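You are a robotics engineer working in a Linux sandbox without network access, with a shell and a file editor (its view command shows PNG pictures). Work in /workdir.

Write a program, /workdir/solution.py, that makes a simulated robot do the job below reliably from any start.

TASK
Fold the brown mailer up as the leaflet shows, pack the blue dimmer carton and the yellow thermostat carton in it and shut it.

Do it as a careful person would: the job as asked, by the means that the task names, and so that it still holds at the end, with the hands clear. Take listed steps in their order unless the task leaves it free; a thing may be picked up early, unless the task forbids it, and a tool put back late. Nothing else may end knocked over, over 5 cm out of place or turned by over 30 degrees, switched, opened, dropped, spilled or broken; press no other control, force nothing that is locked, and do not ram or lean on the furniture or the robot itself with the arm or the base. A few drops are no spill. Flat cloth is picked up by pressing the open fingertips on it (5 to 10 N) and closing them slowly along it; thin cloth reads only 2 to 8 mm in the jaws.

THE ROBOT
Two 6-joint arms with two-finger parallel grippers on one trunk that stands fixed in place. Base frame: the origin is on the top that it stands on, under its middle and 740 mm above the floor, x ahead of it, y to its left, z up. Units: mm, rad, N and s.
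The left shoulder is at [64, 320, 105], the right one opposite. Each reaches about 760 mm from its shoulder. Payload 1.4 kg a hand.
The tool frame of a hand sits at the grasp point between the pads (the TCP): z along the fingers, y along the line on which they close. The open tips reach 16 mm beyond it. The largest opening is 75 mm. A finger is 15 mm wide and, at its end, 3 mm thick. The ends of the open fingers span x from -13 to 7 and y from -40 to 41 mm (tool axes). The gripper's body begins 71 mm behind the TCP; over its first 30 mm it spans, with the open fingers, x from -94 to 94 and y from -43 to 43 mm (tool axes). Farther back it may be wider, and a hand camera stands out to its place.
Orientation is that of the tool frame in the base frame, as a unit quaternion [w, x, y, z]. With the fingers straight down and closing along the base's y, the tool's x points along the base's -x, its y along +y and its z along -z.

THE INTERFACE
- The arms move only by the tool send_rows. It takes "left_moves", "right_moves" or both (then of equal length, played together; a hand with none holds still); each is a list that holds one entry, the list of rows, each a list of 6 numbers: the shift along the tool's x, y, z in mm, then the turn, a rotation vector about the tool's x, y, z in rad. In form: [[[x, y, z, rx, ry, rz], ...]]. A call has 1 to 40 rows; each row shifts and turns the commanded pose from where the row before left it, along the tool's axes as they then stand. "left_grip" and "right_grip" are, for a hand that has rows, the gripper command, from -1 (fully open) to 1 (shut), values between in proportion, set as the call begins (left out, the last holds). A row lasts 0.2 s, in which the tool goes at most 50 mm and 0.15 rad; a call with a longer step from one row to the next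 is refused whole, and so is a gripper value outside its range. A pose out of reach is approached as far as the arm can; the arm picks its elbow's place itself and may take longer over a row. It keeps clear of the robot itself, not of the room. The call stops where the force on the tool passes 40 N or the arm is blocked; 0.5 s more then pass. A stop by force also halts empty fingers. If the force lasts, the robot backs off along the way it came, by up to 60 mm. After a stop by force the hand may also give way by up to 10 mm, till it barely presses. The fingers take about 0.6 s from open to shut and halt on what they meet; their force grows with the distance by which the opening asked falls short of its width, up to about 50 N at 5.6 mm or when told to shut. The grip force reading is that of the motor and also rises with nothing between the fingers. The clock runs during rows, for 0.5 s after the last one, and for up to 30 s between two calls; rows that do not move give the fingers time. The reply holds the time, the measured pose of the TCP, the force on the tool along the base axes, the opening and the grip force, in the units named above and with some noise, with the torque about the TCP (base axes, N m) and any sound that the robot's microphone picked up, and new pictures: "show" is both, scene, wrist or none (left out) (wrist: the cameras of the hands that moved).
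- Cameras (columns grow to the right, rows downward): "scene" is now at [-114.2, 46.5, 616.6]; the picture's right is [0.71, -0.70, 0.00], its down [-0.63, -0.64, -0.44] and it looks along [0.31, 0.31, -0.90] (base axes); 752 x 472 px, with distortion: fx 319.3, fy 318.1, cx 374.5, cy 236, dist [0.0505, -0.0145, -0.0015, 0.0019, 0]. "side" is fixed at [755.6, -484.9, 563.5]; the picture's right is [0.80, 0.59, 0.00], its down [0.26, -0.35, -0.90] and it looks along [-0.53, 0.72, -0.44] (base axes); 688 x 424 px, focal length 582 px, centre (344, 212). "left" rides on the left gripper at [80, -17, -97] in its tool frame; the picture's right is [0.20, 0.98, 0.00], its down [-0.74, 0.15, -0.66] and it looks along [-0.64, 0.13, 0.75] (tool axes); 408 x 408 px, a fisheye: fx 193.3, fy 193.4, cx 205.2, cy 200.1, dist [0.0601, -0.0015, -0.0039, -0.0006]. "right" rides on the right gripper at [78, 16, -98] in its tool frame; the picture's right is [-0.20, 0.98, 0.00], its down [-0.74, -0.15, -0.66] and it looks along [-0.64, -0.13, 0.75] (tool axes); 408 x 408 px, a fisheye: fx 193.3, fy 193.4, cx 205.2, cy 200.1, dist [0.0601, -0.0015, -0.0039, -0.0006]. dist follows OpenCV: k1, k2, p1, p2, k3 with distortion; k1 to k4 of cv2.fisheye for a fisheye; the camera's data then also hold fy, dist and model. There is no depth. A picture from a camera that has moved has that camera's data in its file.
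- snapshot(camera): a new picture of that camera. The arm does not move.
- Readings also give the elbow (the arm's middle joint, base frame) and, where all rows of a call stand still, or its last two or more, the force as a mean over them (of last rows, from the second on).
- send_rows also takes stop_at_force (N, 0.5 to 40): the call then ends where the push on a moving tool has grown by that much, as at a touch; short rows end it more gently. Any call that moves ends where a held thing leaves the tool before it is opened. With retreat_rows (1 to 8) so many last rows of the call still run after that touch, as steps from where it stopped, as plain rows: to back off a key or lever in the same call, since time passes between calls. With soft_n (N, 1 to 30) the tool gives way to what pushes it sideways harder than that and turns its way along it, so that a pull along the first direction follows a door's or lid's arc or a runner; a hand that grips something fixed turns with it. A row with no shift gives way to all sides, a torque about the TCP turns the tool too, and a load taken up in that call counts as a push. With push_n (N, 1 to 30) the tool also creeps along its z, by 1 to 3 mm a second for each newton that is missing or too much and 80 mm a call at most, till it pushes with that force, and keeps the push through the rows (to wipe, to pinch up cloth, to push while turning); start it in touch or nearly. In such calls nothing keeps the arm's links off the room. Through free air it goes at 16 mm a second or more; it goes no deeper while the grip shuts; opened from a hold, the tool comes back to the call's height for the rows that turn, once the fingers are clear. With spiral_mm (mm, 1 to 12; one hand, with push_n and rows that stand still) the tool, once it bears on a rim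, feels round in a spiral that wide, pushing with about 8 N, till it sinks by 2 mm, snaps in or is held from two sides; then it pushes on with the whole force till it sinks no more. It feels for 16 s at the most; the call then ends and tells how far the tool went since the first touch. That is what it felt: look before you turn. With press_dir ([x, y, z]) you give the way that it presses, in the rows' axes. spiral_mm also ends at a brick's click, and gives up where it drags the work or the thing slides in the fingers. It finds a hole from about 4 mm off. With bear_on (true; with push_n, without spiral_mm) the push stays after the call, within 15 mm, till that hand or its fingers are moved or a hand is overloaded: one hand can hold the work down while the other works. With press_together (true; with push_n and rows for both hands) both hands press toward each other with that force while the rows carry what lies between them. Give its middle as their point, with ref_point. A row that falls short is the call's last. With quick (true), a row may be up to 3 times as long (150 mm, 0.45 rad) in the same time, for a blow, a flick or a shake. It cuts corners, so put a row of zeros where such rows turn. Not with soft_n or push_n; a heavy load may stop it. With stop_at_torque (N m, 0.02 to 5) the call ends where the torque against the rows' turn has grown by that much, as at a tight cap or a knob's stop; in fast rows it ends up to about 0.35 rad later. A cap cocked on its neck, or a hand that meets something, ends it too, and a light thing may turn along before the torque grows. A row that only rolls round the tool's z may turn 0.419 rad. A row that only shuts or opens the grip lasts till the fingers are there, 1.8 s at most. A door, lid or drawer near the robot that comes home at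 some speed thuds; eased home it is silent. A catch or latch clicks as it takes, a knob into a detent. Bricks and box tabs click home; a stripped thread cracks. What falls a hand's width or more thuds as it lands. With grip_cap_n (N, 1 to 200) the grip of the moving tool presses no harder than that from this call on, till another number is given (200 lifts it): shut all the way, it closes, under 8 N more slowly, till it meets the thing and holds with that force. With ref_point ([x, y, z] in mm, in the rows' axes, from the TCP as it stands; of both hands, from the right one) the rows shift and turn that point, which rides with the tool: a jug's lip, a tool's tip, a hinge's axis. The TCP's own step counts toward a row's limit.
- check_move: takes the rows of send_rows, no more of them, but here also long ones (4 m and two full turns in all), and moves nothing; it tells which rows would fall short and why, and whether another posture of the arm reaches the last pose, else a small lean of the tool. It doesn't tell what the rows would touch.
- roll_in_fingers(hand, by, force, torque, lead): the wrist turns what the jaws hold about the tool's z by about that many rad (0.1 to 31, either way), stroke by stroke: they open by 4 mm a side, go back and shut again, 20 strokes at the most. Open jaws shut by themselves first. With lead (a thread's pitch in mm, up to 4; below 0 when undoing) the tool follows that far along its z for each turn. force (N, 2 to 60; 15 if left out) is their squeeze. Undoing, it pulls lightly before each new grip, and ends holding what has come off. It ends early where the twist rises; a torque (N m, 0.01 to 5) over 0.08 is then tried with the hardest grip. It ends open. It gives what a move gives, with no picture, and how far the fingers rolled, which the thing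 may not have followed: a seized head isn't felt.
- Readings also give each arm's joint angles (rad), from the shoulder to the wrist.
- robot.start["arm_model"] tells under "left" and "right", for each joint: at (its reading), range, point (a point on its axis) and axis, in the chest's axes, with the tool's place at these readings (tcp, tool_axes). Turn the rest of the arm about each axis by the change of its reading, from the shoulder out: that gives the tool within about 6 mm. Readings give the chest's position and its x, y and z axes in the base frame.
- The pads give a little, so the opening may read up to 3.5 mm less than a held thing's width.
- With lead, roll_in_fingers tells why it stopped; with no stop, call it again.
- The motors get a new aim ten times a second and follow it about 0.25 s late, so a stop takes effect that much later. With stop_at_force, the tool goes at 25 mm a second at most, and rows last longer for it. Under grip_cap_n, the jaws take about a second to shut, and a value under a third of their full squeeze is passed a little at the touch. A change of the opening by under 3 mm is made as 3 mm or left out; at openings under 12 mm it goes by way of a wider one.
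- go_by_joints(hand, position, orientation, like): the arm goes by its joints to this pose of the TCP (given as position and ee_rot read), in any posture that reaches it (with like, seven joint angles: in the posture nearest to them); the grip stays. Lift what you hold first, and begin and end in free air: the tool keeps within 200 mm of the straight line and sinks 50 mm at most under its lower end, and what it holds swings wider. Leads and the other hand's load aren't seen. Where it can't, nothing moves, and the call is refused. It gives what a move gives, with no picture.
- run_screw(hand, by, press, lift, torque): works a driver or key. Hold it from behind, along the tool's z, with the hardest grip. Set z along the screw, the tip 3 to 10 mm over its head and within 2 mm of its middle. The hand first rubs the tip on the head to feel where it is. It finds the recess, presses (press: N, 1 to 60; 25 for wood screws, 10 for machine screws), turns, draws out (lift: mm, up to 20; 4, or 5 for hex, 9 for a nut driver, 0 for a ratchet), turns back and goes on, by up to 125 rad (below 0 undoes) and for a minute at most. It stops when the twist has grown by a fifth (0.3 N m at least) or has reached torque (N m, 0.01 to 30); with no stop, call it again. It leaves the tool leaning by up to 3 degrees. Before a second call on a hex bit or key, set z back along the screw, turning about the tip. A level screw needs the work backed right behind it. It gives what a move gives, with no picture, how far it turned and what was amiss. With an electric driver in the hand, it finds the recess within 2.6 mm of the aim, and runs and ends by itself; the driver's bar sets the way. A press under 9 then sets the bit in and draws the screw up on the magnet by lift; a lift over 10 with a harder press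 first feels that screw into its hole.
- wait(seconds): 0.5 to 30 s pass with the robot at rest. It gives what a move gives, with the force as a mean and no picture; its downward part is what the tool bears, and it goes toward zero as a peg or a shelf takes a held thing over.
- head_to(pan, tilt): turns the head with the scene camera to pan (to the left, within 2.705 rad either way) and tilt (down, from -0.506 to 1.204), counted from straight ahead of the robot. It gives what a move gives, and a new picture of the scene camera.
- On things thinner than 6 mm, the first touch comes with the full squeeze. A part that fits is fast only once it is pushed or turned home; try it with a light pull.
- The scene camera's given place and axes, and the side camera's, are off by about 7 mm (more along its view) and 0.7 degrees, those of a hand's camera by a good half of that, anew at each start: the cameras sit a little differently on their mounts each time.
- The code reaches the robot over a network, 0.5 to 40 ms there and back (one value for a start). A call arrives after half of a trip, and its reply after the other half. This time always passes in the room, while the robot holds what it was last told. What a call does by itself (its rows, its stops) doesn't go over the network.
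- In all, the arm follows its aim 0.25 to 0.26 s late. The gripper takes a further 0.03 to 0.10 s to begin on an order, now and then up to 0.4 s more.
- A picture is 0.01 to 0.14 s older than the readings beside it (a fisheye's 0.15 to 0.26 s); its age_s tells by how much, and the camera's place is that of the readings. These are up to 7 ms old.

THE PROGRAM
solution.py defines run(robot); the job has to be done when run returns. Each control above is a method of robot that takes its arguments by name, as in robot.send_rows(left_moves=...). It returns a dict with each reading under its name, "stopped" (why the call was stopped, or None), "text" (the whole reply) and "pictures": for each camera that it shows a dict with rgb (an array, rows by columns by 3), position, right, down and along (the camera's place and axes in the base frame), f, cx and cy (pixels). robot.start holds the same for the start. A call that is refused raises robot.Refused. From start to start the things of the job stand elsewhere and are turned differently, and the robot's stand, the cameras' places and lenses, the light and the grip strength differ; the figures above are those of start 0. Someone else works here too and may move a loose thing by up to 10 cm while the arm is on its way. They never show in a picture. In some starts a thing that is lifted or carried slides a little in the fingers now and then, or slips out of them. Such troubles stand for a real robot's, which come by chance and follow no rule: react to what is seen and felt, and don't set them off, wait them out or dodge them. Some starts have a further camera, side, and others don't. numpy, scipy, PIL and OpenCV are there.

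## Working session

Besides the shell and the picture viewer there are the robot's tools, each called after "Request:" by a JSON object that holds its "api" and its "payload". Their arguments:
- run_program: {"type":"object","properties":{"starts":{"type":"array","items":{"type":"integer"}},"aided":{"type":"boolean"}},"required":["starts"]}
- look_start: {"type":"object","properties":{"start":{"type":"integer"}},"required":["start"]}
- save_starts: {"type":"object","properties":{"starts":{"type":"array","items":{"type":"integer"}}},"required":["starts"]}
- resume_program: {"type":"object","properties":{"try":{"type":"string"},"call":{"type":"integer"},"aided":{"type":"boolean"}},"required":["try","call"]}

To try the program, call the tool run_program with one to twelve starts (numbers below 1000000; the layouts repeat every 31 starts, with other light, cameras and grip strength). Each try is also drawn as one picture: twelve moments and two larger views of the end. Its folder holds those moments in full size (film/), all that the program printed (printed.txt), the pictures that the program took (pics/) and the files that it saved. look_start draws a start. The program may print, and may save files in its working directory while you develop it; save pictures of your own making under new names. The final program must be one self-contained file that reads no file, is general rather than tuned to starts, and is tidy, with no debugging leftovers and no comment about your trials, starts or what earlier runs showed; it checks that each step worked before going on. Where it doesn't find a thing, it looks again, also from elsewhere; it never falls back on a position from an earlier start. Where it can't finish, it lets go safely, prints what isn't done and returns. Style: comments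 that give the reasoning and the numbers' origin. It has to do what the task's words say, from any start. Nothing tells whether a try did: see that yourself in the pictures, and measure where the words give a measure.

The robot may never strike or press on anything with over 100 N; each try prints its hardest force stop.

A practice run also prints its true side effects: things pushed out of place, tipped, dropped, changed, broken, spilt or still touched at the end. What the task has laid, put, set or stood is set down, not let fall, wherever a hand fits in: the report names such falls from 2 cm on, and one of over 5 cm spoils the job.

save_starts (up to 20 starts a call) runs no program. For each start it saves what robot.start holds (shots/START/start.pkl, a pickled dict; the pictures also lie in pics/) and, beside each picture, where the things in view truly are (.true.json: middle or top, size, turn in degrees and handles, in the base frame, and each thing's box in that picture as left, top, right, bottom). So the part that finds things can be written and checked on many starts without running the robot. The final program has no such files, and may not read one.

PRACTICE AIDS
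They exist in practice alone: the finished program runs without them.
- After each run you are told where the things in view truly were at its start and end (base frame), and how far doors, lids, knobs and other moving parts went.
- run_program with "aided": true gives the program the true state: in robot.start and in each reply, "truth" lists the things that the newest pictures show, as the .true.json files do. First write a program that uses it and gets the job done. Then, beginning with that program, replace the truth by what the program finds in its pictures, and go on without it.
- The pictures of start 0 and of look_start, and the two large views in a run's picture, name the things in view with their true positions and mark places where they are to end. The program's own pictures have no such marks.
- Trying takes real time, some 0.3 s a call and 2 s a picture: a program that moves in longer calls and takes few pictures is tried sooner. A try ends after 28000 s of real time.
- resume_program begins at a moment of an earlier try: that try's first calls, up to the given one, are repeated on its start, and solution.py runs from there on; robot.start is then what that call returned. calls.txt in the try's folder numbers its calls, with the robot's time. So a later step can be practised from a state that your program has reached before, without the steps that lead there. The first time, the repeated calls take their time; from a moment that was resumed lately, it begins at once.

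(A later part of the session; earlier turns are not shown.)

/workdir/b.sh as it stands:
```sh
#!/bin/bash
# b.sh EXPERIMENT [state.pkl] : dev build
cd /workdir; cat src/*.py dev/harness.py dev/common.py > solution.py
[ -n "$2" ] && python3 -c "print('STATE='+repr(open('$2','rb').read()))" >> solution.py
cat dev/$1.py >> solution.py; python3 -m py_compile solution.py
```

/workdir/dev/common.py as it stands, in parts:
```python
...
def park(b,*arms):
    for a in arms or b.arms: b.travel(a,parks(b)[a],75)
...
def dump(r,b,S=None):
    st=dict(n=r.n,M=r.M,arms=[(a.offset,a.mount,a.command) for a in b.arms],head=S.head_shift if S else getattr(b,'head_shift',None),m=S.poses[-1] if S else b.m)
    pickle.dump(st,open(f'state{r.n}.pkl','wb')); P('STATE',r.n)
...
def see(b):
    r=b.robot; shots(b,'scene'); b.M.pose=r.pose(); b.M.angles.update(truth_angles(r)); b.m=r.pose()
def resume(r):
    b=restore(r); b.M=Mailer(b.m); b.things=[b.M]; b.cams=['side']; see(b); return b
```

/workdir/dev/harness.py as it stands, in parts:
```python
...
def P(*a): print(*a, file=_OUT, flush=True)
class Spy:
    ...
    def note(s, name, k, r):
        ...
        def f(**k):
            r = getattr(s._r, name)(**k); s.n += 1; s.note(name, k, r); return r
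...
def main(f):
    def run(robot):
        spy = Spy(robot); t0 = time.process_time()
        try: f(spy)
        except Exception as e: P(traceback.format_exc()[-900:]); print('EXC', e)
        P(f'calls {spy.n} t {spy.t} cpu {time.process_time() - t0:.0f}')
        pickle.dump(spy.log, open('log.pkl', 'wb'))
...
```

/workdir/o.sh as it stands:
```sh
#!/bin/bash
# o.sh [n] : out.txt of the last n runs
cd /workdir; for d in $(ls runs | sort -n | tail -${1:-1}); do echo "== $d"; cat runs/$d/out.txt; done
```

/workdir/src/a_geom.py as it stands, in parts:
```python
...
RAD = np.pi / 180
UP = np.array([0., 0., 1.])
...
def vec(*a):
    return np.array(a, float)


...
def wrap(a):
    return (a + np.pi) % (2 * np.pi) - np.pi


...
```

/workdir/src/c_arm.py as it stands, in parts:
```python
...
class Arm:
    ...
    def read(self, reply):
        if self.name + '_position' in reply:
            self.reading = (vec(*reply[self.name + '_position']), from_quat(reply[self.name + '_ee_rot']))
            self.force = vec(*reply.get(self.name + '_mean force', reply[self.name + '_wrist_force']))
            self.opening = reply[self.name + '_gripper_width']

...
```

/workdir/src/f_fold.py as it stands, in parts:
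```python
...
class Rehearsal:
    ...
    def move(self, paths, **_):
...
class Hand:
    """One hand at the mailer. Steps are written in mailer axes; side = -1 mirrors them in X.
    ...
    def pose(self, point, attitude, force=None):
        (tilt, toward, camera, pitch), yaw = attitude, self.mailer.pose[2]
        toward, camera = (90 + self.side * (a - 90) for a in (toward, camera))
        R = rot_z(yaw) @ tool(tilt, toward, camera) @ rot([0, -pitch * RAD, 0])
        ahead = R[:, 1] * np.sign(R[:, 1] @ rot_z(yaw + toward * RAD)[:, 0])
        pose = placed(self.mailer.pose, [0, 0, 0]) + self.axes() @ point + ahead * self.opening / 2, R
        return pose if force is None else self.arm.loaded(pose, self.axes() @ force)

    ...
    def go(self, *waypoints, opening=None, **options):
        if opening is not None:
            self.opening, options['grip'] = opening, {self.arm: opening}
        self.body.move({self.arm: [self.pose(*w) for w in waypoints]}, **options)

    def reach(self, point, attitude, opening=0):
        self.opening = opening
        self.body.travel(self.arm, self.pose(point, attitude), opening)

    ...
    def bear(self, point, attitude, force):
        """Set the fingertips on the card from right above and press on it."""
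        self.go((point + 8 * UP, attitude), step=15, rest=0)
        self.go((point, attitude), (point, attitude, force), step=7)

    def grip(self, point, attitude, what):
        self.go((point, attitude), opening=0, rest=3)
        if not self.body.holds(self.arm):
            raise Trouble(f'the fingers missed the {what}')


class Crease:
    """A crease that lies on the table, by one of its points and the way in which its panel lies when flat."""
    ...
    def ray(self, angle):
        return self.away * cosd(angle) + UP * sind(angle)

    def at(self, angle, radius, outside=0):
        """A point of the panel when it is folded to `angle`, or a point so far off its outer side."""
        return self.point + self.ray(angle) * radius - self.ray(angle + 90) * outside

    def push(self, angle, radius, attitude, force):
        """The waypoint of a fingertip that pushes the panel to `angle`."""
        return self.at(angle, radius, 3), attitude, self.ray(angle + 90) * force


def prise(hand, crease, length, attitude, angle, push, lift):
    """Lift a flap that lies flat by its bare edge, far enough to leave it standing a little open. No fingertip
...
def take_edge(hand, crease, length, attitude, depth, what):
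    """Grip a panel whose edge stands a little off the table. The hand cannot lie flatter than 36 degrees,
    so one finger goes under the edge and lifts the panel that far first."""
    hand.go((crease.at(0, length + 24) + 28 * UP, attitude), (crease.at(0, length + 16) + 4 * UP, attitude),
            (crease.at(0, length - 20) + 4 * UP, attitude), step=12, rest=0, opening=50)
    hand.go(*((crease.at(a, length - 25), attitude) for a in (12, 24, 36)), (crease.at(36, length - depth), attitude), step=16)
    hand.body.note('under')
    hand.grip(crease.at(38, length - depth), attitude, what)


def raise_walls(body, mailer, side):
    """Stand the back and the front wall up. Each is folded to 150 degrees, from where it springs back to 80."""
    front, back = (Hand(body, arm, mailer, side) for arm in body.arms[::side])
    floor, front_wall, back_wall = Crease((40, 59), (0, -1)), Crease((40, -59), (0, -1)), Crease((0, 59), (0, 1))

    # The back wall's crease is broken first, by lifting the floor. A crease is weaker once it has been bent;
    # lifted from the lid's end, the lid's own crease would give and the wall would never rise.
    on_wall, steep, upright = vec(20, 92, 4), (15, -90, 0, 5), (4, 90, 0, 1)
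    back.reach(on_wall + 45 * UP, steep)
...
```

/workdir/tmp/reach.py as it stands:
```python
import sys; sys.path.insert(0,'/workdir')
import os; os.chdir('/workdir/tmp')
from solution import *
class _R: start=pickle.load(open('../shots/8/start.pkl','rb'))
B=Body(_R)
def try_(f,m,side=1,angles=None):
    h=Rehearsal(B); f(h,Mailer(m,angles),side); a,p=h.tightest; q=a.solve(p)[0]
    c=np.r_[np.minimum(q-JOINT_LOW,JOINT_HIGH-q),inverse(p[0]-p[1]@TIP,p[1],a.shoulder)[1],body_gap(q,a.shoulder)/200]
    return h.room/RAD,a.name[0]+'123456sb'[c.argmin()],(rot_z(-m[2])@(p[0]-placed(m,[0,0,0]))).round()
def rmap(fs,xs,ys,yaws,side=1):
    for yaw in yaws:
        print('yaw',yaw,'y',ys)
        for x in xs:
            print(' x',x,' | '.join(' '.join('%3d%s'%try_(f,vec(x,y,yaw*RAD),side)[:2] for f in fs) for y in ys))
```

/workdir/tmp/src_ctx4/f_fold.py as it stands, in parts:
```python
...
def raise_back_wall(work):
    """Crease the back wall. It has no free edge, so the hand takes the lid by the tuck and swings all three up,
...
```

Request:
{"api": "resume_program", "payload": {"try": "039_start8", "call": 58, "aided": true}}

```text
start 8: the program ran to its end; ended at 155 s after 15 calls; force stops 1, the hardest at 40 N; side effects: spares box back is still touched; picture: runs/042_start8/film.png
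truly, at the start (base frame, mm): brown mailer middle [219.0, 135.0, 2.0], turned 94.0 degrees; blue dimmer carton middle [252.0, 468.0, 19.0], turned 48.0 degrees; brown mailer inside top [215.0, 135.0, 3.0], turned 94.0 degrees; yellow thermostat carton middle [185.0, 528.0, 17.0], turned 48.0 degrees; order board middle [220.0, 497.0, 4.0], turned 48.0 degrees; brown mailer left inner wall middle [233.0, -59.0, 2.0], turned to 0.0 degrees (shut 90.0, open 0.0); brown mailer left wall top middle [230.0, -25.0, 2.0], turned to 0.0 degrees (shut 90.0, open 0.0); brown mailer left front ear middle [316.0, 25.0, 2.0], turned to -0.0 degrees (shut 90.0, open 0.0); brown mailer left outer wall middle [228.0, 10.0, 2.0], turned to -0.0 degrees (shut 90.0, open 0.0); brown mailer right inner wall middle [205.0, 328.0, 2.0], turned to 0.0 degrees (shut 90.0, open 0.0); brown mailer right wall top middle [207.0, 294.0, 2.0], turned to 0.0 degrees (shut 90.0, open 0.0); brown mailer left back ear middle [138.0, 12.0, 2.0], turned to 0.0 degrees (shut 90.0, open 0.0); brown mailer right back ear middle [122.0, 244.0, 2.0], turned to 0.0 degrees (shut 90.0, open 0.0); brown mailer right outer wall middle [210.0, 259.0, 2.0], turned to -0.0 degrees (shut 90.0, open 0.0)
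truly, at the end (base frame, mm): brown mailer middle [289.0, -19.0, 10.0], turned -164.0 degrees; blue dimmer carton middle [252.0, 468.0, 19.0], turned 48.0 degrees; brown mailer inside top [290.0, -23.0, 11.0], turned -164.0 degrees; yellow thermostat carton middle [185.0, 528.0, 17.0], turned 48.0 degrees; brown mailer back wall middle [314.0, -105.0, 2.0], turned to 8.4 degrees (shut 90.0, open 0.0); brown mailer front wall middle [264.0, 67.0, 23.0], turned to 0.5 degrees (shut 90.0, open 0.0); brown mailer right front ear middle [153.0, 34.0, 23.0], turned to 0.2 degrees (shut 90.0, open 0.0); brown mailer lid middle [338.0, -191.0, 2.0], turned to 0.2 degrees (shut 90.0, open 0.0); brown mailer right back ear middle [201.0, -136.0, 2.0], turned to 0.3 degrees (shut 90.0, open 0.0); brown mailer right lid wing middle [237.0, -220.0, 2.0], turned to 0.4 degrees (shut 90.0, open 0.0); brown mailer left back ear middle [425.0, -72.0, 2.0], turned to 0.2 degrees (shut 90.0, open 0.0); brown mailer right outer wall middle [169.0, -53.0, 11.0], turned to 1.0 degrees (shut 90.0, open 0.0); brown mailer left lid wing middle [439.0, -162.0, 2.0], turned to 0.0 degrees (shut 90.0, open 0.0); brown mailer right wall top middle [135.0, -63.0, 11.0], turned to 0.0 degrees (shut 90.0, open 0.0); brown mailer left front ear middle [376.0, 98.0, 23.0], turned to 0.3 degrees (shut 90.0, open 0.0); brown mailer tuck flap middle [361.0, -273.0, 3.0], turned to -0.0 degrees (shut 90.0, open 0.0)
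truly, parts that move: brown mailer left inner wall turns from 90 (shut) to 0 (open) degrees: 0 at the start, 0 to 0 on the way, 0 at the end; brown mailer left wall top turns from 90 (shut) to 0 (open) degrees: 0 at the start, 0 to 0 on the way, 0 at the end; brown mailer left front ear turns from 90 (shut) to 0 (open) degrees: -0 at the start, -0 to 0.3 on the way, 0.3 at the end; brown mailer left outer wall turns from 90 (shut) to 0 (open) degrees: -0 at the start, -0 to -0 on the way, 0 at the end; brown mailer right inner wall turns from 90 (shut) to 0 (open) degrees: 0 at the start, 0 to 0 on the way, 0 at the end; brown mailer right wall top turns from 90 (shut) to 0 (open) degrees: 0 at the start, 0 to 0 on the way, 0 at the end; brown mailer left back ear turns from 90 (shut) to 0 (open) degrees: 0 at the start, 0 to 0.2 on the way, 0.2 at the end; brown mailer right back ear turns from 90 (shut) to 0 (open) degrees: 0 at the start, 0 to 0.3 on the way, 0.3 at the end
EXC stopped in row 14 (left hand): the force on the tool passed its limit at 40 N (the readings are from after the stop); the commanded pose is now the measured one
```

```bash
cd /workdir; ./o.sh | cut -c1-220; python3 tmp/lg.py L 1 20 l; python3 dev/sheet.py L film 8 11 420 1500
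```

```text
== 042_start8
69 lifted True 1: l [ 41.  -89.7 122.7] e[ 15.7 -59.4  -2.9] F[ -0.2 -10.8   4.8] w0 r [19.  81.1  1.7] e[-24.2  -8.1  37.1] F[ 1.   4.4 23.5] w0 | M[292.0, -31.0] -164.0 t38 bw=38 fw=10 row=4
72 prised: l [  40.8 -146.1   25.6] e[ 1.1 -1.8 -0.4] F[0.  2.3 0.1] w0 r [19.5 93.3  1.7] e[-24.2  -8.3  37.1] F[ 0.7  3.9 25.1] w0 | M[289.0, -19.0] -164.0 t8 bw=8 row=2
  !! call 73 : stopped in row 14 (left hand): the force on the tool passed its limit at 40 N (the readings are from after the stop); the commanded pose is now the measured one
~~~^^^^^^^^^^^^^^^^^^^^^^^^^^^^^^^^^^^^^^^^^^^^^^^^^^^^^^^^^^^^^^^^^^^^^^^^^^^^^^^^^^^^^^^^^^^^^^^^^
            (crease.at(0, length - 20) + 4 * UP, attitude), step=12, rest=0, opening=50)
            ^^^^^^^^^^^^^^^^^^^^^^^^^^^^^^^^^^^^^^^^^^^^^^^^^^^^^^^^^^^^^^^^^^^^^^^^^^^^
  File "solution.py", line 792, in go
    self.body.move({self.arm: [self.pose(*w) for w in waypoints]}, **options)
    ~~~~~~~~~~~~~~^^^^^^^^^^^^^^^^^^^^^^^^^^^^^^^^^^^^^^^^^^^^^^^^^^^^^^^^^^^
  File "solution.py", line 536, in move
    self.send(track, rest, grip or {}, options)
    ~~~~~~~~~^^^^^^^^^^^^^^^^^^^^^^^^^^^^^^^^^^
  File "solution.py", line 571, in send
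    raise Trouble(reply['stopped'] or 'a hand fell short of its way')
<run_path>.Trouble: stopped in row 14 (left hand): the force on the tool passed its limit at 40 N (the readings are from after the stop); the commanded pose is now the measured one

calls 73 t 154.6 cpu 0
4
```

View /workdir/tmp/s.png

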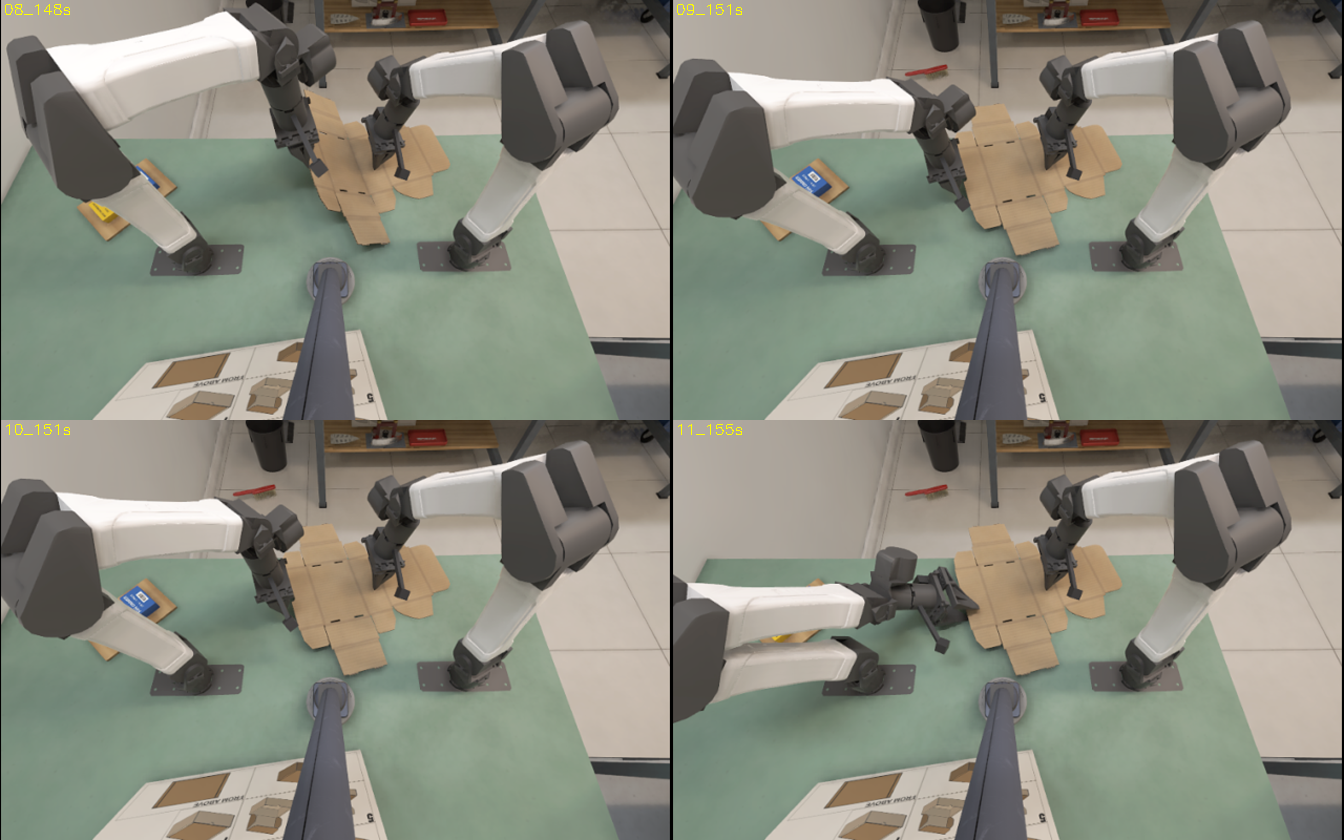

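```bash
cd /workdir; python3 tmp/lg.py L 60 80 l; python3 - <<'E'
import pickle
log=pickle.load(open('runs/042_start8/log.pkl','rb'))
print(log[-1]['reply']['text'][:900])
E
python3 tmp/lg.py 41 73 80 r
```

```text
60 send t=132.7 | l [ -58.4 -418.2  109.3] e[ 0.1 -0.1 -0.7] F[-0.3  0.2 -1. ] w0 oz2.8 
61 send t=135.4 | l [  41.  -151.4   47.1] e[ 1.  -1.4  2.1] F[-0.8 -0.6  1.3] w0 oz2.8 
62 send t=136.5 | l [  41.  -151.5   47.1] e[ 1.  -1.5  2.1] F[-0.5 -1.7  1. ] w0 oz2.8 
63 send t=139.1 | l [  41.1 -151.5   47. ] e[ 1.1 -1.5  2. ] F[ 0.1 -0.8  0.6] w0 oz2.8 
64 send t=140.4 | l [  39.7 -136.3   11.5] e[-0.3 -1.   2.5] F[ 0.1 -1.5  1.1] w0 oz2.8 
65 send t=142.1 | l [  39.5 -135.4   -0.2] e[-0.5 -0.1  8.8] F[-1.2  0.2  7.9] w0 oz2.8 
66 send t=145.6 | l [  42.9 -135.     2.1] e[ 23.5 -70.4 -18.3] F[ 0.3 -9.5  2.9] w0 oz4.0 
67 send t=148.3 | l [ 41.  -89.7 122.7] e[ 15.7 -59.4  -2.9] F[ -0.2 -10.8   4.8] w0 oz4.0 
70 send t=151.3 | l [  40.8 -146.1   25.6] e[ 1.1 -1.8 -0.4] F[0.  2.3 0.1] w0 oz4.0 
73 send t=154.6 | l [  44.2 -106.9   23.5] e[  4.4 -20.1  -1.7] F[ 0.5 -0.3  0.3] w50 oz4.0 stopped in row 14 (left hand): the force on the tool passed its limit 
t: 154.6
left_position: [220.4, 88.9, 18.7]
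left_ee_rot: [0.077, -0.159, 0.9, -0.399]
left_wrist_force: [-0.6, 0.1, 0.3]
left_moment: [0.06, -0.01, 0.05]
left_gripper_width: 50.0
left_gripper_force: 0.1
left_joint angles: [0.473, -0.295, 0.0, 2.843, -0.096, 1.051, 1.012]
left_elbow: [10.0, 325.9, 358.1]
right_position: [293.8, -114.9, 21.3]
right_ee_rot: [0.03, -0.099, 0.986, 0.135]
right_wrist_force: [0.6, 0.4, 1.0]
right_moment: [0.05, 0.07, 0.01]
right_gripper_width: 0.0
right_gripper_force: 40.4
right_joint angles: [0.501, 0.187, 0.0, 2.059, 0.733, 1.346, 0.318]
right_elbow: [120.0, -266.9, 364.0]
left joints allow a turn about the tool's z of: [3.316, -1.047]
chest position: [-0.2, 0.1, 105.1]
chest axes: [[1.0, 0.0, 0.0], [0.0, 1.0, 0.0], [0.0, 0.0, 1.0]]
head pan, tilt: [0.0, 1.148]
stops so far: 1, the hardest at 40 N
stopped in row 14 (left hand): the force on the tool passed it
73 send t=154.8 | r [ -0.9 281.1  90.1] e[-0.9  0.2 -1. ] F[ 1.1 -1.8 -1. ] w50 oz-0.3 
74 send t=158.6 | r [ -0.9 281.1  90.1] e[-0.9  0.3 -1. ] F[ 1.6 -1.3 -0.6] w50 oz-0.3 
75 send t=161.3 | r [  0.1 256.5  24.3] e[ 0.1  1.9 -2.4] F[-2.9  5.3 -0.2] w50 oz-0.3 
76 send t=164.2 | r [ -2.7 200.9 126.5] e[-2.7  6.1 -4.6] F[-1.5  2.7  0. ] w50 oz-0.3 
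79 send t=165.5 | r [ -2.4 209.2 113.3] e[-2.4  3.6 -2.7] F[-0.8 -0.1  1.1] w2 oz-0.3 
```

```bash
cd /workdir; python3 - <<'E'
s=open('src/f_fold.py').read()
s=s.replace('''(crease.at(0, length + 16) + 4 * UP, attitude),
            (crease.at(0, length - 20) + 4 * UP, attitude), step=12, rest=0, opening=50)''','''(crease.at(0, length + 16) + 9 * UP, attitude),
            (crease.at(0, length - 16) + 9 * UP, attitude), step=10, rest=0, opening=50)''')
open('src/f_fold.py','w').write(s)
s=open('dev/harness.py').read()
s=s.replace("except Exception as e: P(traceback.format_exc()[-900:]); print('EXC', e)","except Exception as e: P('EXC', ' < '.join(f'{f.name}:{f.lineno}' for f in traceback.extract_tb(e.__traceback__)[:0:-1]), repr(e)[:200])")
open('dev/harness.py','w').write(s)
E
./b.sh x8 runs/039_start8/state58.pkl; N=3 python3 tmp/dry.py 8 289 -18 196
```

```text
STATE 115
calls 115 t 0.0 cpu 0
```

Request:
{"api": "resume_program", "payload": {"try": "039_start8", "call": 58, "aided": true}}

```text
start 8: the program ran to its end; ended at 203 s after 56 calls; force stops 0; side effects: spares box front is still touched; picture: runs/043_start8/film.png
truly, at the start (base frame, mm): brown mailer middle [219.0, 135.0, 2.0], turned 94.0 degrees; blue dimmer carton middle [252.0, 468.0, 19.0], turned 48.0 degrees; brown mailer inside top [215.0, 135.0, 3.0], turned 94.0 degrees; yellow thermostat carton middle [185.0, 528.0, 17.0], turned 48.0 degrees; order board middle [220.0, 497.0, 4.0], turned 48.0 degrees; brown mailer left inner wall middle [233.0, -59.0, 2.0], turned to 0.0 degrees (shut 90.0, open 0.0); brown mailer left wall top middle [230.0, -25.0, 2.0], turned to 0.0 degrees (shut 90.0, open 0.0); brown mailer left front ear middle [316.0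, 25.0, 2.0], turned to -0.0 degrees (shut 90.0, open 0.0); brown mailer left outer wall middle [228.0, 10.0, 2.0], turned to -0.0 degrees (shut 90.0, open 0.0); brown mailer right inner wall middle [205.0, 328.0, 2.0], turned to 0.0 degrees (shut 90.0, open 0.0); brown mailer right wall top middle [207.0, 294.0, 2.0], turned to 0.0 degrees (shut 90.0, open 0.0); brown mailer left back ear middle [138.0, 12.0, 2.0], turned to 0.0 degrees (shut 90.0, open 0.0); brown mailer right back ear middle [122.0, 244.0, 2.0], turned to 0.0 degrees (shut 90.0, open 0.0); brown mailer right outer wall middle [210.0, 259.0, 2.0], turned to -0.0 degrees (shut 90.0, open 0.0)
truly, at the end (base frame, mm): brown mailer middle [290.0, -17.0, 9.0], turned -158.0 degrees; blue dimmer carton middle [252.0, 468.0, 19.0], turned 48.0 degrees; brown mailer inside top [292.0, -21.0, 10.0], turned -158.0 degrees; yellow thermostat carton middle [185.0, 528.0, 17.0], turned 48.0 degrees; brown mailer front wall middle [263.0, 53.0, 43.0], turned to 50.0 degrees (shut 90.0, open 0.0); brown mailer right front ear middle [155.0, 9.0, 43.0], turned to 0.1 degrees (shut 90.0, open 0.0); brown mailer right outer wall middle [174.0, -63.0, 9.0], turned to -0.0 degrees (shut 90.0, open 0.0); brown mailer lid middle [334.0, -126.0, 107.0], turned to 5.1 degrees (shut 90.0, open 0.0); brown mailer tuck flap middle [351.0, -168.0, 177.0], turned to -20.0 degrees (shut 90.0, open 0.0); brown mailer right lid wing middle [236.0, -165.0, 108.0], turned to 0.3 degrees (shut 90.0, open 0.0); brown mailer right wall top middle [142.0, -76.0, 9.0], turned to -0.0 degrees (shut 90.0, open 0.0); brown mailer back wall middle [318.0, -87.0, 29.0], turned to 66.0 degrees (shut 90.0, open 0.0); brown mailer left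 front ear middle [371.0, 95.0, 42.0], turned to 0.3 degrees (shut 90.0, open 0.0); brown mailer right back ear middle [210.0, -130.0, 27.0], turned to -0.8 degrees (shut 90.0, open 0.0); brown mailer right inner wall middle [110.0, -89.0, 9.0], turned to 0.0 degrees (shut 90.0, open 0.0); brown mailer left lid wing middle [432.0, -87.0, 107.0], turned to 0.0 degrees (shut 90.0, open 0.0)
truly, parts that move: brown mailer left inner wall turns from 90 (shut) to 0 (open) degrees: 0 at the start, 0 to 0 on the way, 0 at the end; brown mailer left wall top turns from 90 (shut) to 0 (open) degrees: 0 at the start, 0 to 0 on the way, 0 at the end; brown mailer left front ear turns from 90 (shut) to 0 (open) degrees: -0 at the start, -0 to 0.3 on the way, 0.3 at the end; brown mailer left outer wall turns from 90 (shut) to 0 (open) degrees: -0 at the start, -0 to -0 on the way, 0 at the end; brown mailer right inner wall turns from 90 (shut) to 0 (open) degrees: 0 at the start, 0 to 0 on the way, 0 at the end; brown mailer right wall top turns from 90 (shut) to 0 (open) degrees: 0 at the start, 0 to 0 on the way, -0 at the end; brown mailer left back ear turns from 90 (shut) to 0 (open) degrees: 0 at the start, -5.4 to 0.2 on the way, -0.8 at the end; brown mailer right back ear turns from 90 (shut) to 0 (open) degrees: 0 at the start, -5.4 to 0.3 on the way, -0.8 at the end
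```

```bash
cd /workdir; ./o.sh | cut -c1-240; CROP=200,40,640,424 python3 dev/sheet.py L side 1 999 300 1400
```

```text
== 043_start8
69 lifted True 1: l [ 41.1 -89.2 123.1] e[ 15.8 -58.9  -2.5] F[-3.5 -7.9  7.5] w0 r [19.5 81.   1.4] e[-23.7  -8.2  36.8] F[-0.1  3.4 23.9] w0 | M[292.0, -31.0] -164.0 t39 bw=38 fw=10 row=4
72 prised: l [  41.1 -146.    25.7] e[ 1.3 -1.8 -0.3] F[-0.1  2.3  0.1] w0 r [20.  93.2  1.4] e[-23.6  -8.4  36.8] F[-0.6  3.8 24.5] w0 | M[289.0, -19.0] -164.0 t8 bw=8
76 under: l [ 43.7 -61.7  99.8] e[ 4.2 -6.9 -8.5] F[-0.5 -2.2 -1.1] w50 r [19.7 84.9  1.6] e[-23.7  -8.4  36.9] F[-1.4  3.2 24.6] w0 | M[291.0, -27.0] -164.0 t32 bw=32 fw=3 row=2
79 gripped: l [ 43.  -71.7  85.8] e[ 3.8 -3.7 -7. ] F[-1.   3.   0.2] w2 r [19.4 83.9  1.6] e[-23.7  -8.5  36.9] F[-0.6  3.9 24.9] w0 | M[291.0, -28.0] -164.0 t34 bw=33 fw=6 row=2
83 held: l [ 41.5 -83.8  16. ] e[-17.3  37.4  42.7] F[-1.6  1.8  5.7] w2 r [20.8 93.6 59.4] e[ 1.5  0.4 -4.6] F[-0.3  0.5 -1.8] w0 | M[288.0, -17.0] -164.0 t0 bw=6 fw=39
88 under: l [ 41.6 -83.9  16.1] e[-17.2  37.2  42.7] F[-2.   2.7  5.6] w2 r [ -1.8 201.6 126.9] e[-1.1  5.1 -4.5] F[-2.5  2.1  0.9] w50 | M[288.0, -17.0] -164.0 t0 bw=28 fw=39 l=8 tf=2
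94 released: l [ 41.  -83.9  16. ] e[-16.9  36.9  42.7] F[0.5 0.4 7.6] w2 r [ -2.2 276.9 123.7] e[-0.6 -1.2 -1.2] F[ 1.5 -2.1 -1. ] w40 | M[287.0, -17.0] -164.0 t0 bw=32 fw=39
98 pushed: l [ 42.7 -83.7  15.6] e[-13.5  35.3  42.2] F[ 1.2 -2.  10.8] w2 r [ 7.8 36.8 21.5] e[-26.5  10.3  23. ] F[ 0.4 10.7 13.6] w0 | M[290.0, -11.0] -161.0 t0 bw=139 fw=40 lbe=-5 l=4 rbe=-5 tf=-20
101 stop: l [ 42.7 -83.6  15.6] e[-13.5  35.4  42.2] F[ 0.8 -1.6  9.3] w2 r [ 7.3 70.7 20.8] e[ 0.7  0.6 -2.4] F[-2.2  0.  -0.2] w0 | M[290.0, -11.0] -161.0 t0 bw=68 fw=40 l=4
104 twisted: l [ 45.9 -55.7  31.8] e[ 6.4 -3.3 10.9] F[-0.  -2.7  3.6] w2 r [ 4.7 67.4 20. ] e[ 0.6  1.  -3.1] F[ 0.2  0.3 -0.2] w0 | M[290.0, -15.0] -162.0 t2 bw=73 fw=100 l=4 row=2
107 opened: l [ 44.5 -49.9  31.4] e[  5.3 -16.4  -0.9] F[-1.4  0.   0.3] w36 r [ 4.9 66.  18.2] e[-0.3  2.8 -5. ] F[-0.7  0.6  0.1] w0 | M[291.0, -18.0] -161.0 t2 bw=76 fw=87 l=4
110 pushed: l [ 43.8 -46.3  11.2] e[  3.5 -10.3   7. ] F[-0.5 -7.5  9.6] w36 r [ 6.2 61.9 17. ] e[-1.4  6.5 -6.2] F[-0.4  2.   0.2] w0 | M[290.0, -26.0] -155.0 t0 bw=89 fw=67 l=4
114 done: l [ 36.8 -71.5  41.3] e[ 2.8 -1.   0.6] F[ 0.4 -2.   0. ] w36 r [ 22.6 215.   49.4] e[-1.1  0.6 -0.6] F[ 2.  -2.5  0. ] w0 | M[290.0, -17.0] -158.0 t7 bw=66 fw=50 l=5 tf=-20
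STATE 114
calls 114 t 203.1 cpu 1
13
```

View /workdir/tmp/s.png

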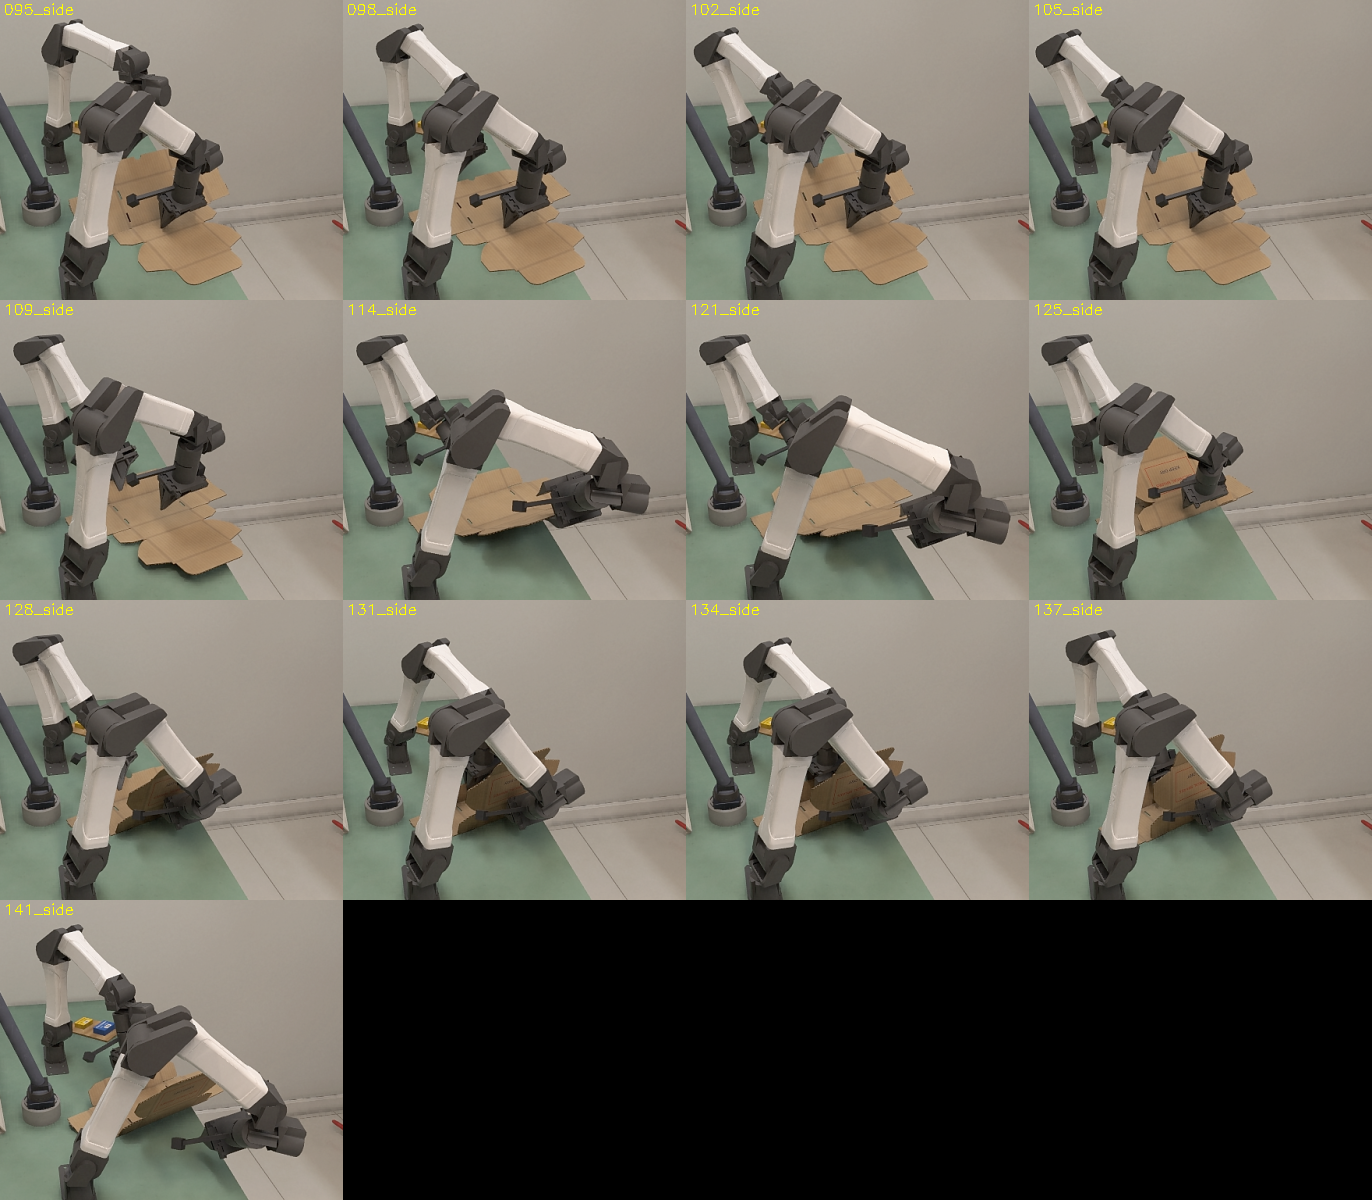

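```bash
cd /workdir; python3 - <<'E'
s=open('src/f_fold.py').read()
s=s[:s.index('def raise_walls')]
s=s.replace('''    def push(self, angle, radius, attitude, force):
        """The waypoint of a fingertip that pushes the panel to `angle`."""
        return self.at(angle, radius, 3), attitude, self.ray(angle + 90) * force
''','''    def push(self, angle, radius, attitude, force=0, down=0):
        """The waypoint of a fingertip that pushes the panel to `angle`."""
        return self.at(angle, radius, 3), attitude, self.ray(angle + 90) * force - down * UP
''')
s+='''def raise_back_wall(body, mailer, side):
    """Stand the back wall up, and the front wall half way."""
    front, back = (Hand(body, arm, mailer, side) for arm in body.arms[::side])
    floor, front_wall, back_wall = Crease((40, 59), (0, -1)), Crease((40, -59), (0, -1)), Crease((10, 59), (0, 1))

    # The back wall's crease is broken first, by lifting the floor. A crease is weaker once it has been bent;
    # lifted from the lid's end, the lid's own crease would give and the wall would never rise.
    on_wall, steep, upright = vec(20, 92, 4), (15, -90, 0, 5), (4, 90, 0, 1)
    back.reach(on_wall + 45 * UP, steep)
    front.reach(vec(40, -150, 45), upright)
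    back.bear(on_wall, steep, vec(0, -5, -26))
    prise(front, floor, 180.3, upright, 40, 11, 3)

    # That leaves the front wall's edge in the air. Gripped and brought down again, it holds the mailer.
    def gripped(angle):
        return front_wall.at(angle, 30), (90 - angle, 90, 0, 8)

    take_edge(front, floor, 180.3, gripped(38)[1], 32, 'front wall')
    front.go(*((floor.at(a, 118) + front_wall.ray(40) * 30, gripped(40)[1]) for a in (25, 12, 0)), (*gripped(40), -5 * UP), step=12)
    back.go((on_wall, steep), (on_wall + 60 * UP, steep), (vec(0, 220, 95), (25, -90, 0, 15)), (vec(0, 310, 85), (40, -90, 0, 20)))
    front.go(*((*gripped(a), -5 * UP) for a in (60, 80, 100, 108)), step=10, rest=1)
    body.note('twisted')
    front.go(*((*gripped(a), -5 * UP) for a in (80, 60)), (*gripped(42), vec(0, 6, -20)), step=10)
    body.note('held')

    # The back wall has no free edge: swung up by the tuck, it leaves room under the lid to push the wall itself.
    def swung(angle, radius):
        return back_wall.at(angle, radius), (min(90 - angle, 54), -90, 0, min(14 + angle / 2, 30))

    low = (52, -90, 0, 14)
    take_edge(back, back_wall, 232.5, low, 45, 'tuck')
    back.go(*(swung(a, 187) for a in (50, 65, 80, 95, 80, 65, 50)), step=22, rest=0)
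    back.go(swung(48, 186), opening=40, rest=2)
    back.go(swung(46, 255), (vec(10, 290, 110), (48, -90, 0, 25)))
    back.go((vec(10, 250, 40), low), (vec(10, 130, 22), low), (vec(10, 90, 42), low), back_wall.push(88, 52, low), opening=0, step=18)
    back.go(back_wall.push(105, 52, low, 4), back_wall.push(122, 51, (44, -90, 0, 14), 4, 3), step=10)
    body.note('pushed')

    # From here on the push goes downward and needs no holder, which would be in the lid's way.
    front.go(gripped(42), step=12, rest=0)
    front.go((front_wall.at(42, 32, 12), gripped(42)[1]), opening=45, rest=1)
    front.go((front_wall.at(42, 85, 12), gripped(42)[1]), (vec(40, -200, 60), (35, 90, 0, 8)))
    body.note('released')
    press_over(back, back_wall, -90, 14)
    back.go(back_wall.push(100, 45, low), (vec(10, 110, 45), low), (vec(10, 215, 50), low))
    mailer.angles.update(back=82, front=55)


def press_over(hand, wall, toward, pitch):
    """Press a wall on to 160 degrees, from where it springs back to upright. From 140 degrees on its ears bear on
    the side flaps, so that takes 30 N; the push is kept so steep that the mailer does not slide."""
    hand.go(*(wall.push(a, 50, (tilt, toward, 0, pitch), force, down)
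              for a, tilt, force, down in ((138, 34, 5, 6), (150, 26, 10, 10), (160, 22, 18, 12))), step=7, rest=2)
    hand.body.note('pressed')
    hand.go(wall.push(140, 50, (34, toward, 0, pitch)), wall.push(120, 50, (44, toward, 0, pitch)), step=12, rest=0)


def raise_front_wall(body, mailer, side, goal):
    """Take the mailer by its front wall, turn it to the goal pose and fold that wall over."""
    holder, hand = (Hand(body, arm, mailer, side) for arm in body.arms[::side])
    wall, rest = Crease((45, -59), (0, -1)), mailer.angles['front']

    def gripped(angle):
        return wall.at(angle, 32), (90 - angle, 90, 0, 15)

    over = (15, 90, 0, 15)
    hand.reach(wall.at(rest, 85, 30), over, 60)
    hand.go((wall.at(rest, 62, 30), over), (wall.at(rest + 8, 36, 25), over), step=12, rest=0)
    body.note('astride')
    hand.grip(*gripped(75), 'front wall')
    body.note('gripped')
    start, path = mailer.pose, []
    for u in np.linspace(0, 1, 7)[1:]:
        mailer.pose = start + np.r_[(goal - start)[:2], wrap(goal[2] - start[2])] * u
        path.append(hand.pose(*gripped(80)))
    body.move({hand.arm: path}, step=15)
    hand.go((*gripped(70), -3 * UP))
    body.note('turned')
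    on_floor, steep = vec(-55, 8, 4), (12, 0, 180, 10)
    holder.reach(on_floor + vec(-10, 0, 85), steep)
    holder.bear(on_floor, steep, -22 * UP)
    body.note('held')
    hand.go(wall.push(70, 40, (25, 90, 0, 15)), opening=36, rest=2)
    hand.go(wall.push(88, 51, (42, 90, 0, 15), 1), wall.push(105, 51, (44, 90, 0, 15), 4), wall.push(122, 51, (44, 90, 0, 15), 4, 3), step=10)
    body.note('pushed')
    holder.go((on_floor, steep), (on_floor + vec(-10, 0, 85), steep), (on_floor + vec(-120, 0, 95), steep))
    press_over(hand, wall, 90, 15)
    hand.go((wall.at(85, 48, 10), (35, 90, 0, 15)), (wall.at(85, 90, 20), (25, 90, 0, 15)))
    mailer.angles['front'] = 82
'''
open('src/f_fold.py','w').write(s)
E
cat > dev/x8.py <<'E'
def ex(r):
    b=resume(r); L,R=b.arms; b.cams=[]
    raise_back_wall(b,b.M,1); b.note('done'); b.cams=['side']
    if type(r._r).__name__!='Fake': see(b)
    dump(r,b)
    raise_front_wall(b,b.M,1,vec(300,0,270*RAD)); park(b); b.note('done'); see(b); dump(r,b)
run=main(ex)
E
./b.sh x8 runs/039_start8/state58.pkl
cd tmp; python3 -c "
from reach import *
print(try_(raise_back_wall,vec(289,-18,196*RAD)))
rmap([raise_back_wall],[260,290,330],[-60,-20,20,60],[180,195])
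def f(b,m,s):
    m.angles['front']=55; g=m.pose.copy(); m.pose=vec(289,-18,196*RAD); raise_front_wall(b,m,s,g)
print(try_(f,vec(300,0,270*RAD)))
rmap([f],[240,270,300,330],[-60,-20,20,60],[255,270])"; cd ..; N=3 python3 tmp/dry.py 8 289 -18 196
```

```text
(np.float64(4.843980978790085), 'r4', array([ 10., 211., 143.]))
yaw 180 y [-60, -20, 20, 60]
 x 260  -1rb |  -4rb |  -5rb |  -7lb
 x 290   5rb |   3rb |   3rb |   0lb
 x 330   6l4 |  11r4 |   7r4 |   1r4
yaw 195 y [-60, -20, 20, 60]
 x 260  -3r4 |   4l3 |   4l3 |  -7lb
 x 290  -3r4 |   5r4 |   7lb |  -2lb
 x 330  -5r4 |   3r4 |  10lb |   3lb
(np.float64(6.022252885042729), 'r4', array([-69., -83.,  62.]))
yaw 255 y [-60, -20, 20, 60]
 x 240   3rb |   6r4 |   6r4 |   6r4
 x 270   6r4 |   6r4 |   6r4 |   6r4
 x 300   6r4 |   6r4 |   6r4 |   6r4
 x 330   6r4 |   6r4 |   6r4 |   6r4
yaw 270 y [-60, -20, 20, 60]
 x 240   4rb |   6r4 |   6r4 |   6r4
 x 270   6r4 |   6r4 |   6r4 |   6r4
 x 300   6r4 |   6r4 |   6r4 |   6r4
 x 330   6r4 |   6r4 |   6r4 |   6r4
STATE 130
calls 130 t 0.0 cpu 0
```

Request:
{"api": "resume_program", "payload": {"try": "039_start8", "call": 58, "aided": true}}

```text
start 8: the program ran to its end; ended at 207 s after 41 calls; force stops 0; side effects: none; picture: runs/044_start8/film.png
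truly, at the start (base frame, mm): brown mailer middle [219.0, 135.0, 2.0], turned 94.0 degrees; blue dimmer carton middle [252.0, 468.0, 19.0], turned 48.0 degrees; brown mailer inside top [215.0, 135.0, 3.0], turned 94.0 degrees; yellow thermostat carton middle [185.0, 528.0, 17.0], turned 48.0 degrees; order board middle [220.0, 497.0, 4.0], turned 48.0 degrees; brown mailer left inner wall middle [233.0, -59.0, 2.0], turned to 0.0 degrees (shut 90.0, open 0.0); brown mailer left wall top middle [230.0, -25.0, 2.0], turned to 0.0 degrees (shut 90.0, open 0.0); brown mailer left front ear middle [316.0, 25.0, 2.0], turned to -0.0 degrees (shut 90.0, open 0.0); brown mailer left outer wall middle [228.0, 10.0, 2.0], turned to -0.0 degrees (shut 90.0, open 0.0); brown mailer right inner wall middle [205.0, 328.0, 2.0], turned to 0.0 degrees (shut 90.0, open 0.0); brown mailer right wall top middle [207.0, 294.0, 2.0], turned to 0.0 degrees (shut 90.0, open 0.0); brown mailer left back ear middle [138.0, 12.0, 2.0], turned to 0.0 degrees (shut 90.0, open 0.0); brown mailer right back ear middle [122.0, 244.0, 2.0], turned to 0.0 degrees (shut 90.0, open 0.0); brown mailer right outer wall middle [210.0, 259.0, 2.0], turned to -0.0 degrees (shut 90.0, open 0.0)
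truly, at the end (base frame, mm): brown mailer middle [248.0, 141.0, 2.0], turned -162.0 degrees; blue dimmer carton middle [252.0, 468.0, 19.0], turned 48.0 degrees; brown mailer inside top [250.0, 138.0, 3.0], turned -162.0 degrees; yellow thermostat carton middle [185.0, 528.0, 17.0], turned 48.0 degrees; brown mailer front wall middle [225.0, 216.0, 26.0], turned to 52.9 degrees (shut 90.0, open 0.0); brown mailer right front ear middle [114.0, 180.0, 25.0], turned to -0.6 degrees (shut 90.0, open 0.0); brown mailer right outer wall middle [129.0, 104.0, 2.0], turned to 0.1 degrees (shut 90.0, open 0.0); brown mailer back wall middle [274.0, 61.0, 20.0], turned to 36.2 degrees (shut 90.0, open 0.0); brown mailer right wall top middle [96.0, 93.0, 2.0], turned to -0.2 degrees (shut 90.0, open 0.0); brown mailer right back ear middle [163.0, 27.0, 20.0], turned to 0.8 degrees (shut 90.0, open 0.0); brown mailer right inner wall middle [63.0, 83.0, 2.0], turned to -0.1 degrees (shut 90.0, open 0.0); brown mailer lid middle [294.0, -2.0, 80.0], turned to 9.0 degrees (shut 90.0, open 0.0); brown mailer left front ear middle [336.0, 250.0, 26.0], turned to 0.1 degrees (shut 90.0, open 0.0); brown mailer right lid wing middle [194.0, -34.0, 80.0], turned to 0.3 degrees (shut 90.0, open 0.0); brown mailer tuck flap middle [313.0, -63.0, 134.0], turned to -15.1 degrees (shut 90.0, open 0.0); brown mailer left outer wall middle [368.0, 179.0, 2.0], turned to -0.0 degrees (shut 90.0, open 0.0)
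truly, parts that move: brown mailer left inner wall turns from 90 (shut) to 0 (open) degrees: 0 at the start, 0 to 0 on the way, 0 at the end; brown mailer left wall top turns from 90 (shut) to 0 (open) degrees: 0 at the start, 0 to 0 on the way, 0 at the end; brown mailer left front ear turns from 90 (shut) to 0 (open) degrees: -0 at the start, -0 to 0.3 on the way, 0.1 at the end; brown mailer left outer wall turns from 90 (shut) to 0 (open) degrees: -0 at the start, -0 to 2.1 on the way, -0 at the end; brown mailer right inner wall turns from 90 (shut) to 0 (open) degrees: 0 at the start, -0.1 to 0 on the way, -0.1 at the end; brown mailer right wall top turns from 90 (shut) to 0 (open) degrees: 0 at the start, -0.2 to 0 on the way, -0.2 at the end; brown mailer left back ear turns from 90 (shut) to 0 (open) degrees: 0 at the start, 0 to 0.5 on the way, 0.5 at the end; brown mailer right back ear turns from 90 (shut) to 0 (open) degrees: 0 at the start, -0.3 to 0.8 on the way, 0.8 at the end
```

```bash
cd /workdir; ./o.sh | cut -c1-240; python3 dev/sheet.py L scene 1 999 250 1600
```

```text
== 044_start8
68 lifted True 1: l [ 41.8 -89.7 122.6] e[ 16.4 -59.5  -3. ] F[ -0.4 -10.7   5. ] w0 r [19.3 80.3  1.6] e[-23.8  -8.9  36.9] F[ 0.6  5.  25.1] w0 | M[292.0, -31.0] -164.0 t39 bw=38 fw=9 row=4
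72 under: l [ 43.5 -61.6 100.4] e[ 4.  -6.8 -8. ] F[-1.  -1.9 -0.6] w50 r [19.6 84.3  1.7] e[-23.7  -9.   37. ] F[-0.7  3.4 24.5] w0 | M[291.0, -27.0] -164.0 t32 bw=32 fw=3 row=2
77 twisted: l [ 44.4 -52.1  30.3] e[ 5.6 -8.3 12. ] F[ 0.4 -3.2  3.7] w2 r [ -1.3 311.5  84.1] e[-1.5  0.6 -0.9] F[ 1.2 -2.   0.3] w0 | M[289.0, -17.0] -164.0 t0 bw=8 fw=108
79 held: l [ 39.3 -85.8  15.2] e[-25.4  52.   53.8] F[-0.3  2.6 10.7] w2 r [  4.6 309.3  84.1] e[-1.5  0.6 -0.9] F[ 2.  -1.7 -0.7] w0 | M[290.0, -19.0] -163.0 t0 bw=8 fw=41
82 under: l [ 39.6 -84.9  15.1] e[-25.4  51.8  53.7] F[-0.9  2.2 11.9] w2 r [ 14.5 197.4 128. ] e[ 0.1  2.6 -3.4] F[-1.4  2.3  0.5] w50 | M[290.0, -18.0] -163.0 t11 bw=17 fw=52 l=3 row=2
89 pushed: l [ 42.3 -80.7  13.7] e[-19.9  49.4  52.3] F[ 0.1 -0.6 11.9] w2 r [23.  46.7 31.1] e[-2.1  4.2 -2.9] F[-0.2  2.8 -0.6] w0 | M[289.0, -9.0] -161.0 t22 bw=54 fw=63 low=2 l=8 row=2
93 released: l [ 43.1 -94.   71.3] e[ 2.9 -1.1 -1.6] F[ 4.8  0.1 -4.1] w45 r [ 34.  128.6  31.1] e[-1.7  3.9 -2.9] F[ 0.5  1.4 -1.2] w0 | M[270.0, 72.0] -160.0 t0 bw=44 fw=54 l=10 tf=-15
95 pressed: l [ 47.1 -18.9  71.4] e[ 3.  -0.7 -1.5] F[ 0.6  0.7 -1.2] w45 r [ 46.1 199.7   0.6] e[-28.4  -9.8  33.7] F[ 1.1  7.3 21.1] w0 | M[248.0, 141.0] -163.0 t0 bw=42 fw=53 l=10 tf=-15
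98 done: l [ 46.7 -19.8  71.6] e[ 2.9 -0.8 -1.3] F[-0.2  0.1 -0.9] w45 r [ 26.9 377.   49.6] e[-0.7 -1.4 -0.4] F[ 5.7 -5.5 -0.2] w0 | M[248.0, 141.0] -162.0 t0 bw=36 fw=53 l=9 tf=-15
STATE 99
EXC travel:544 < reach:796 < raise_front_wall:928 < ex:1082 Trouble('the right hand has no way to [173. 227.  59.]')
calls 99 t 207.4 cpu 0
12
```

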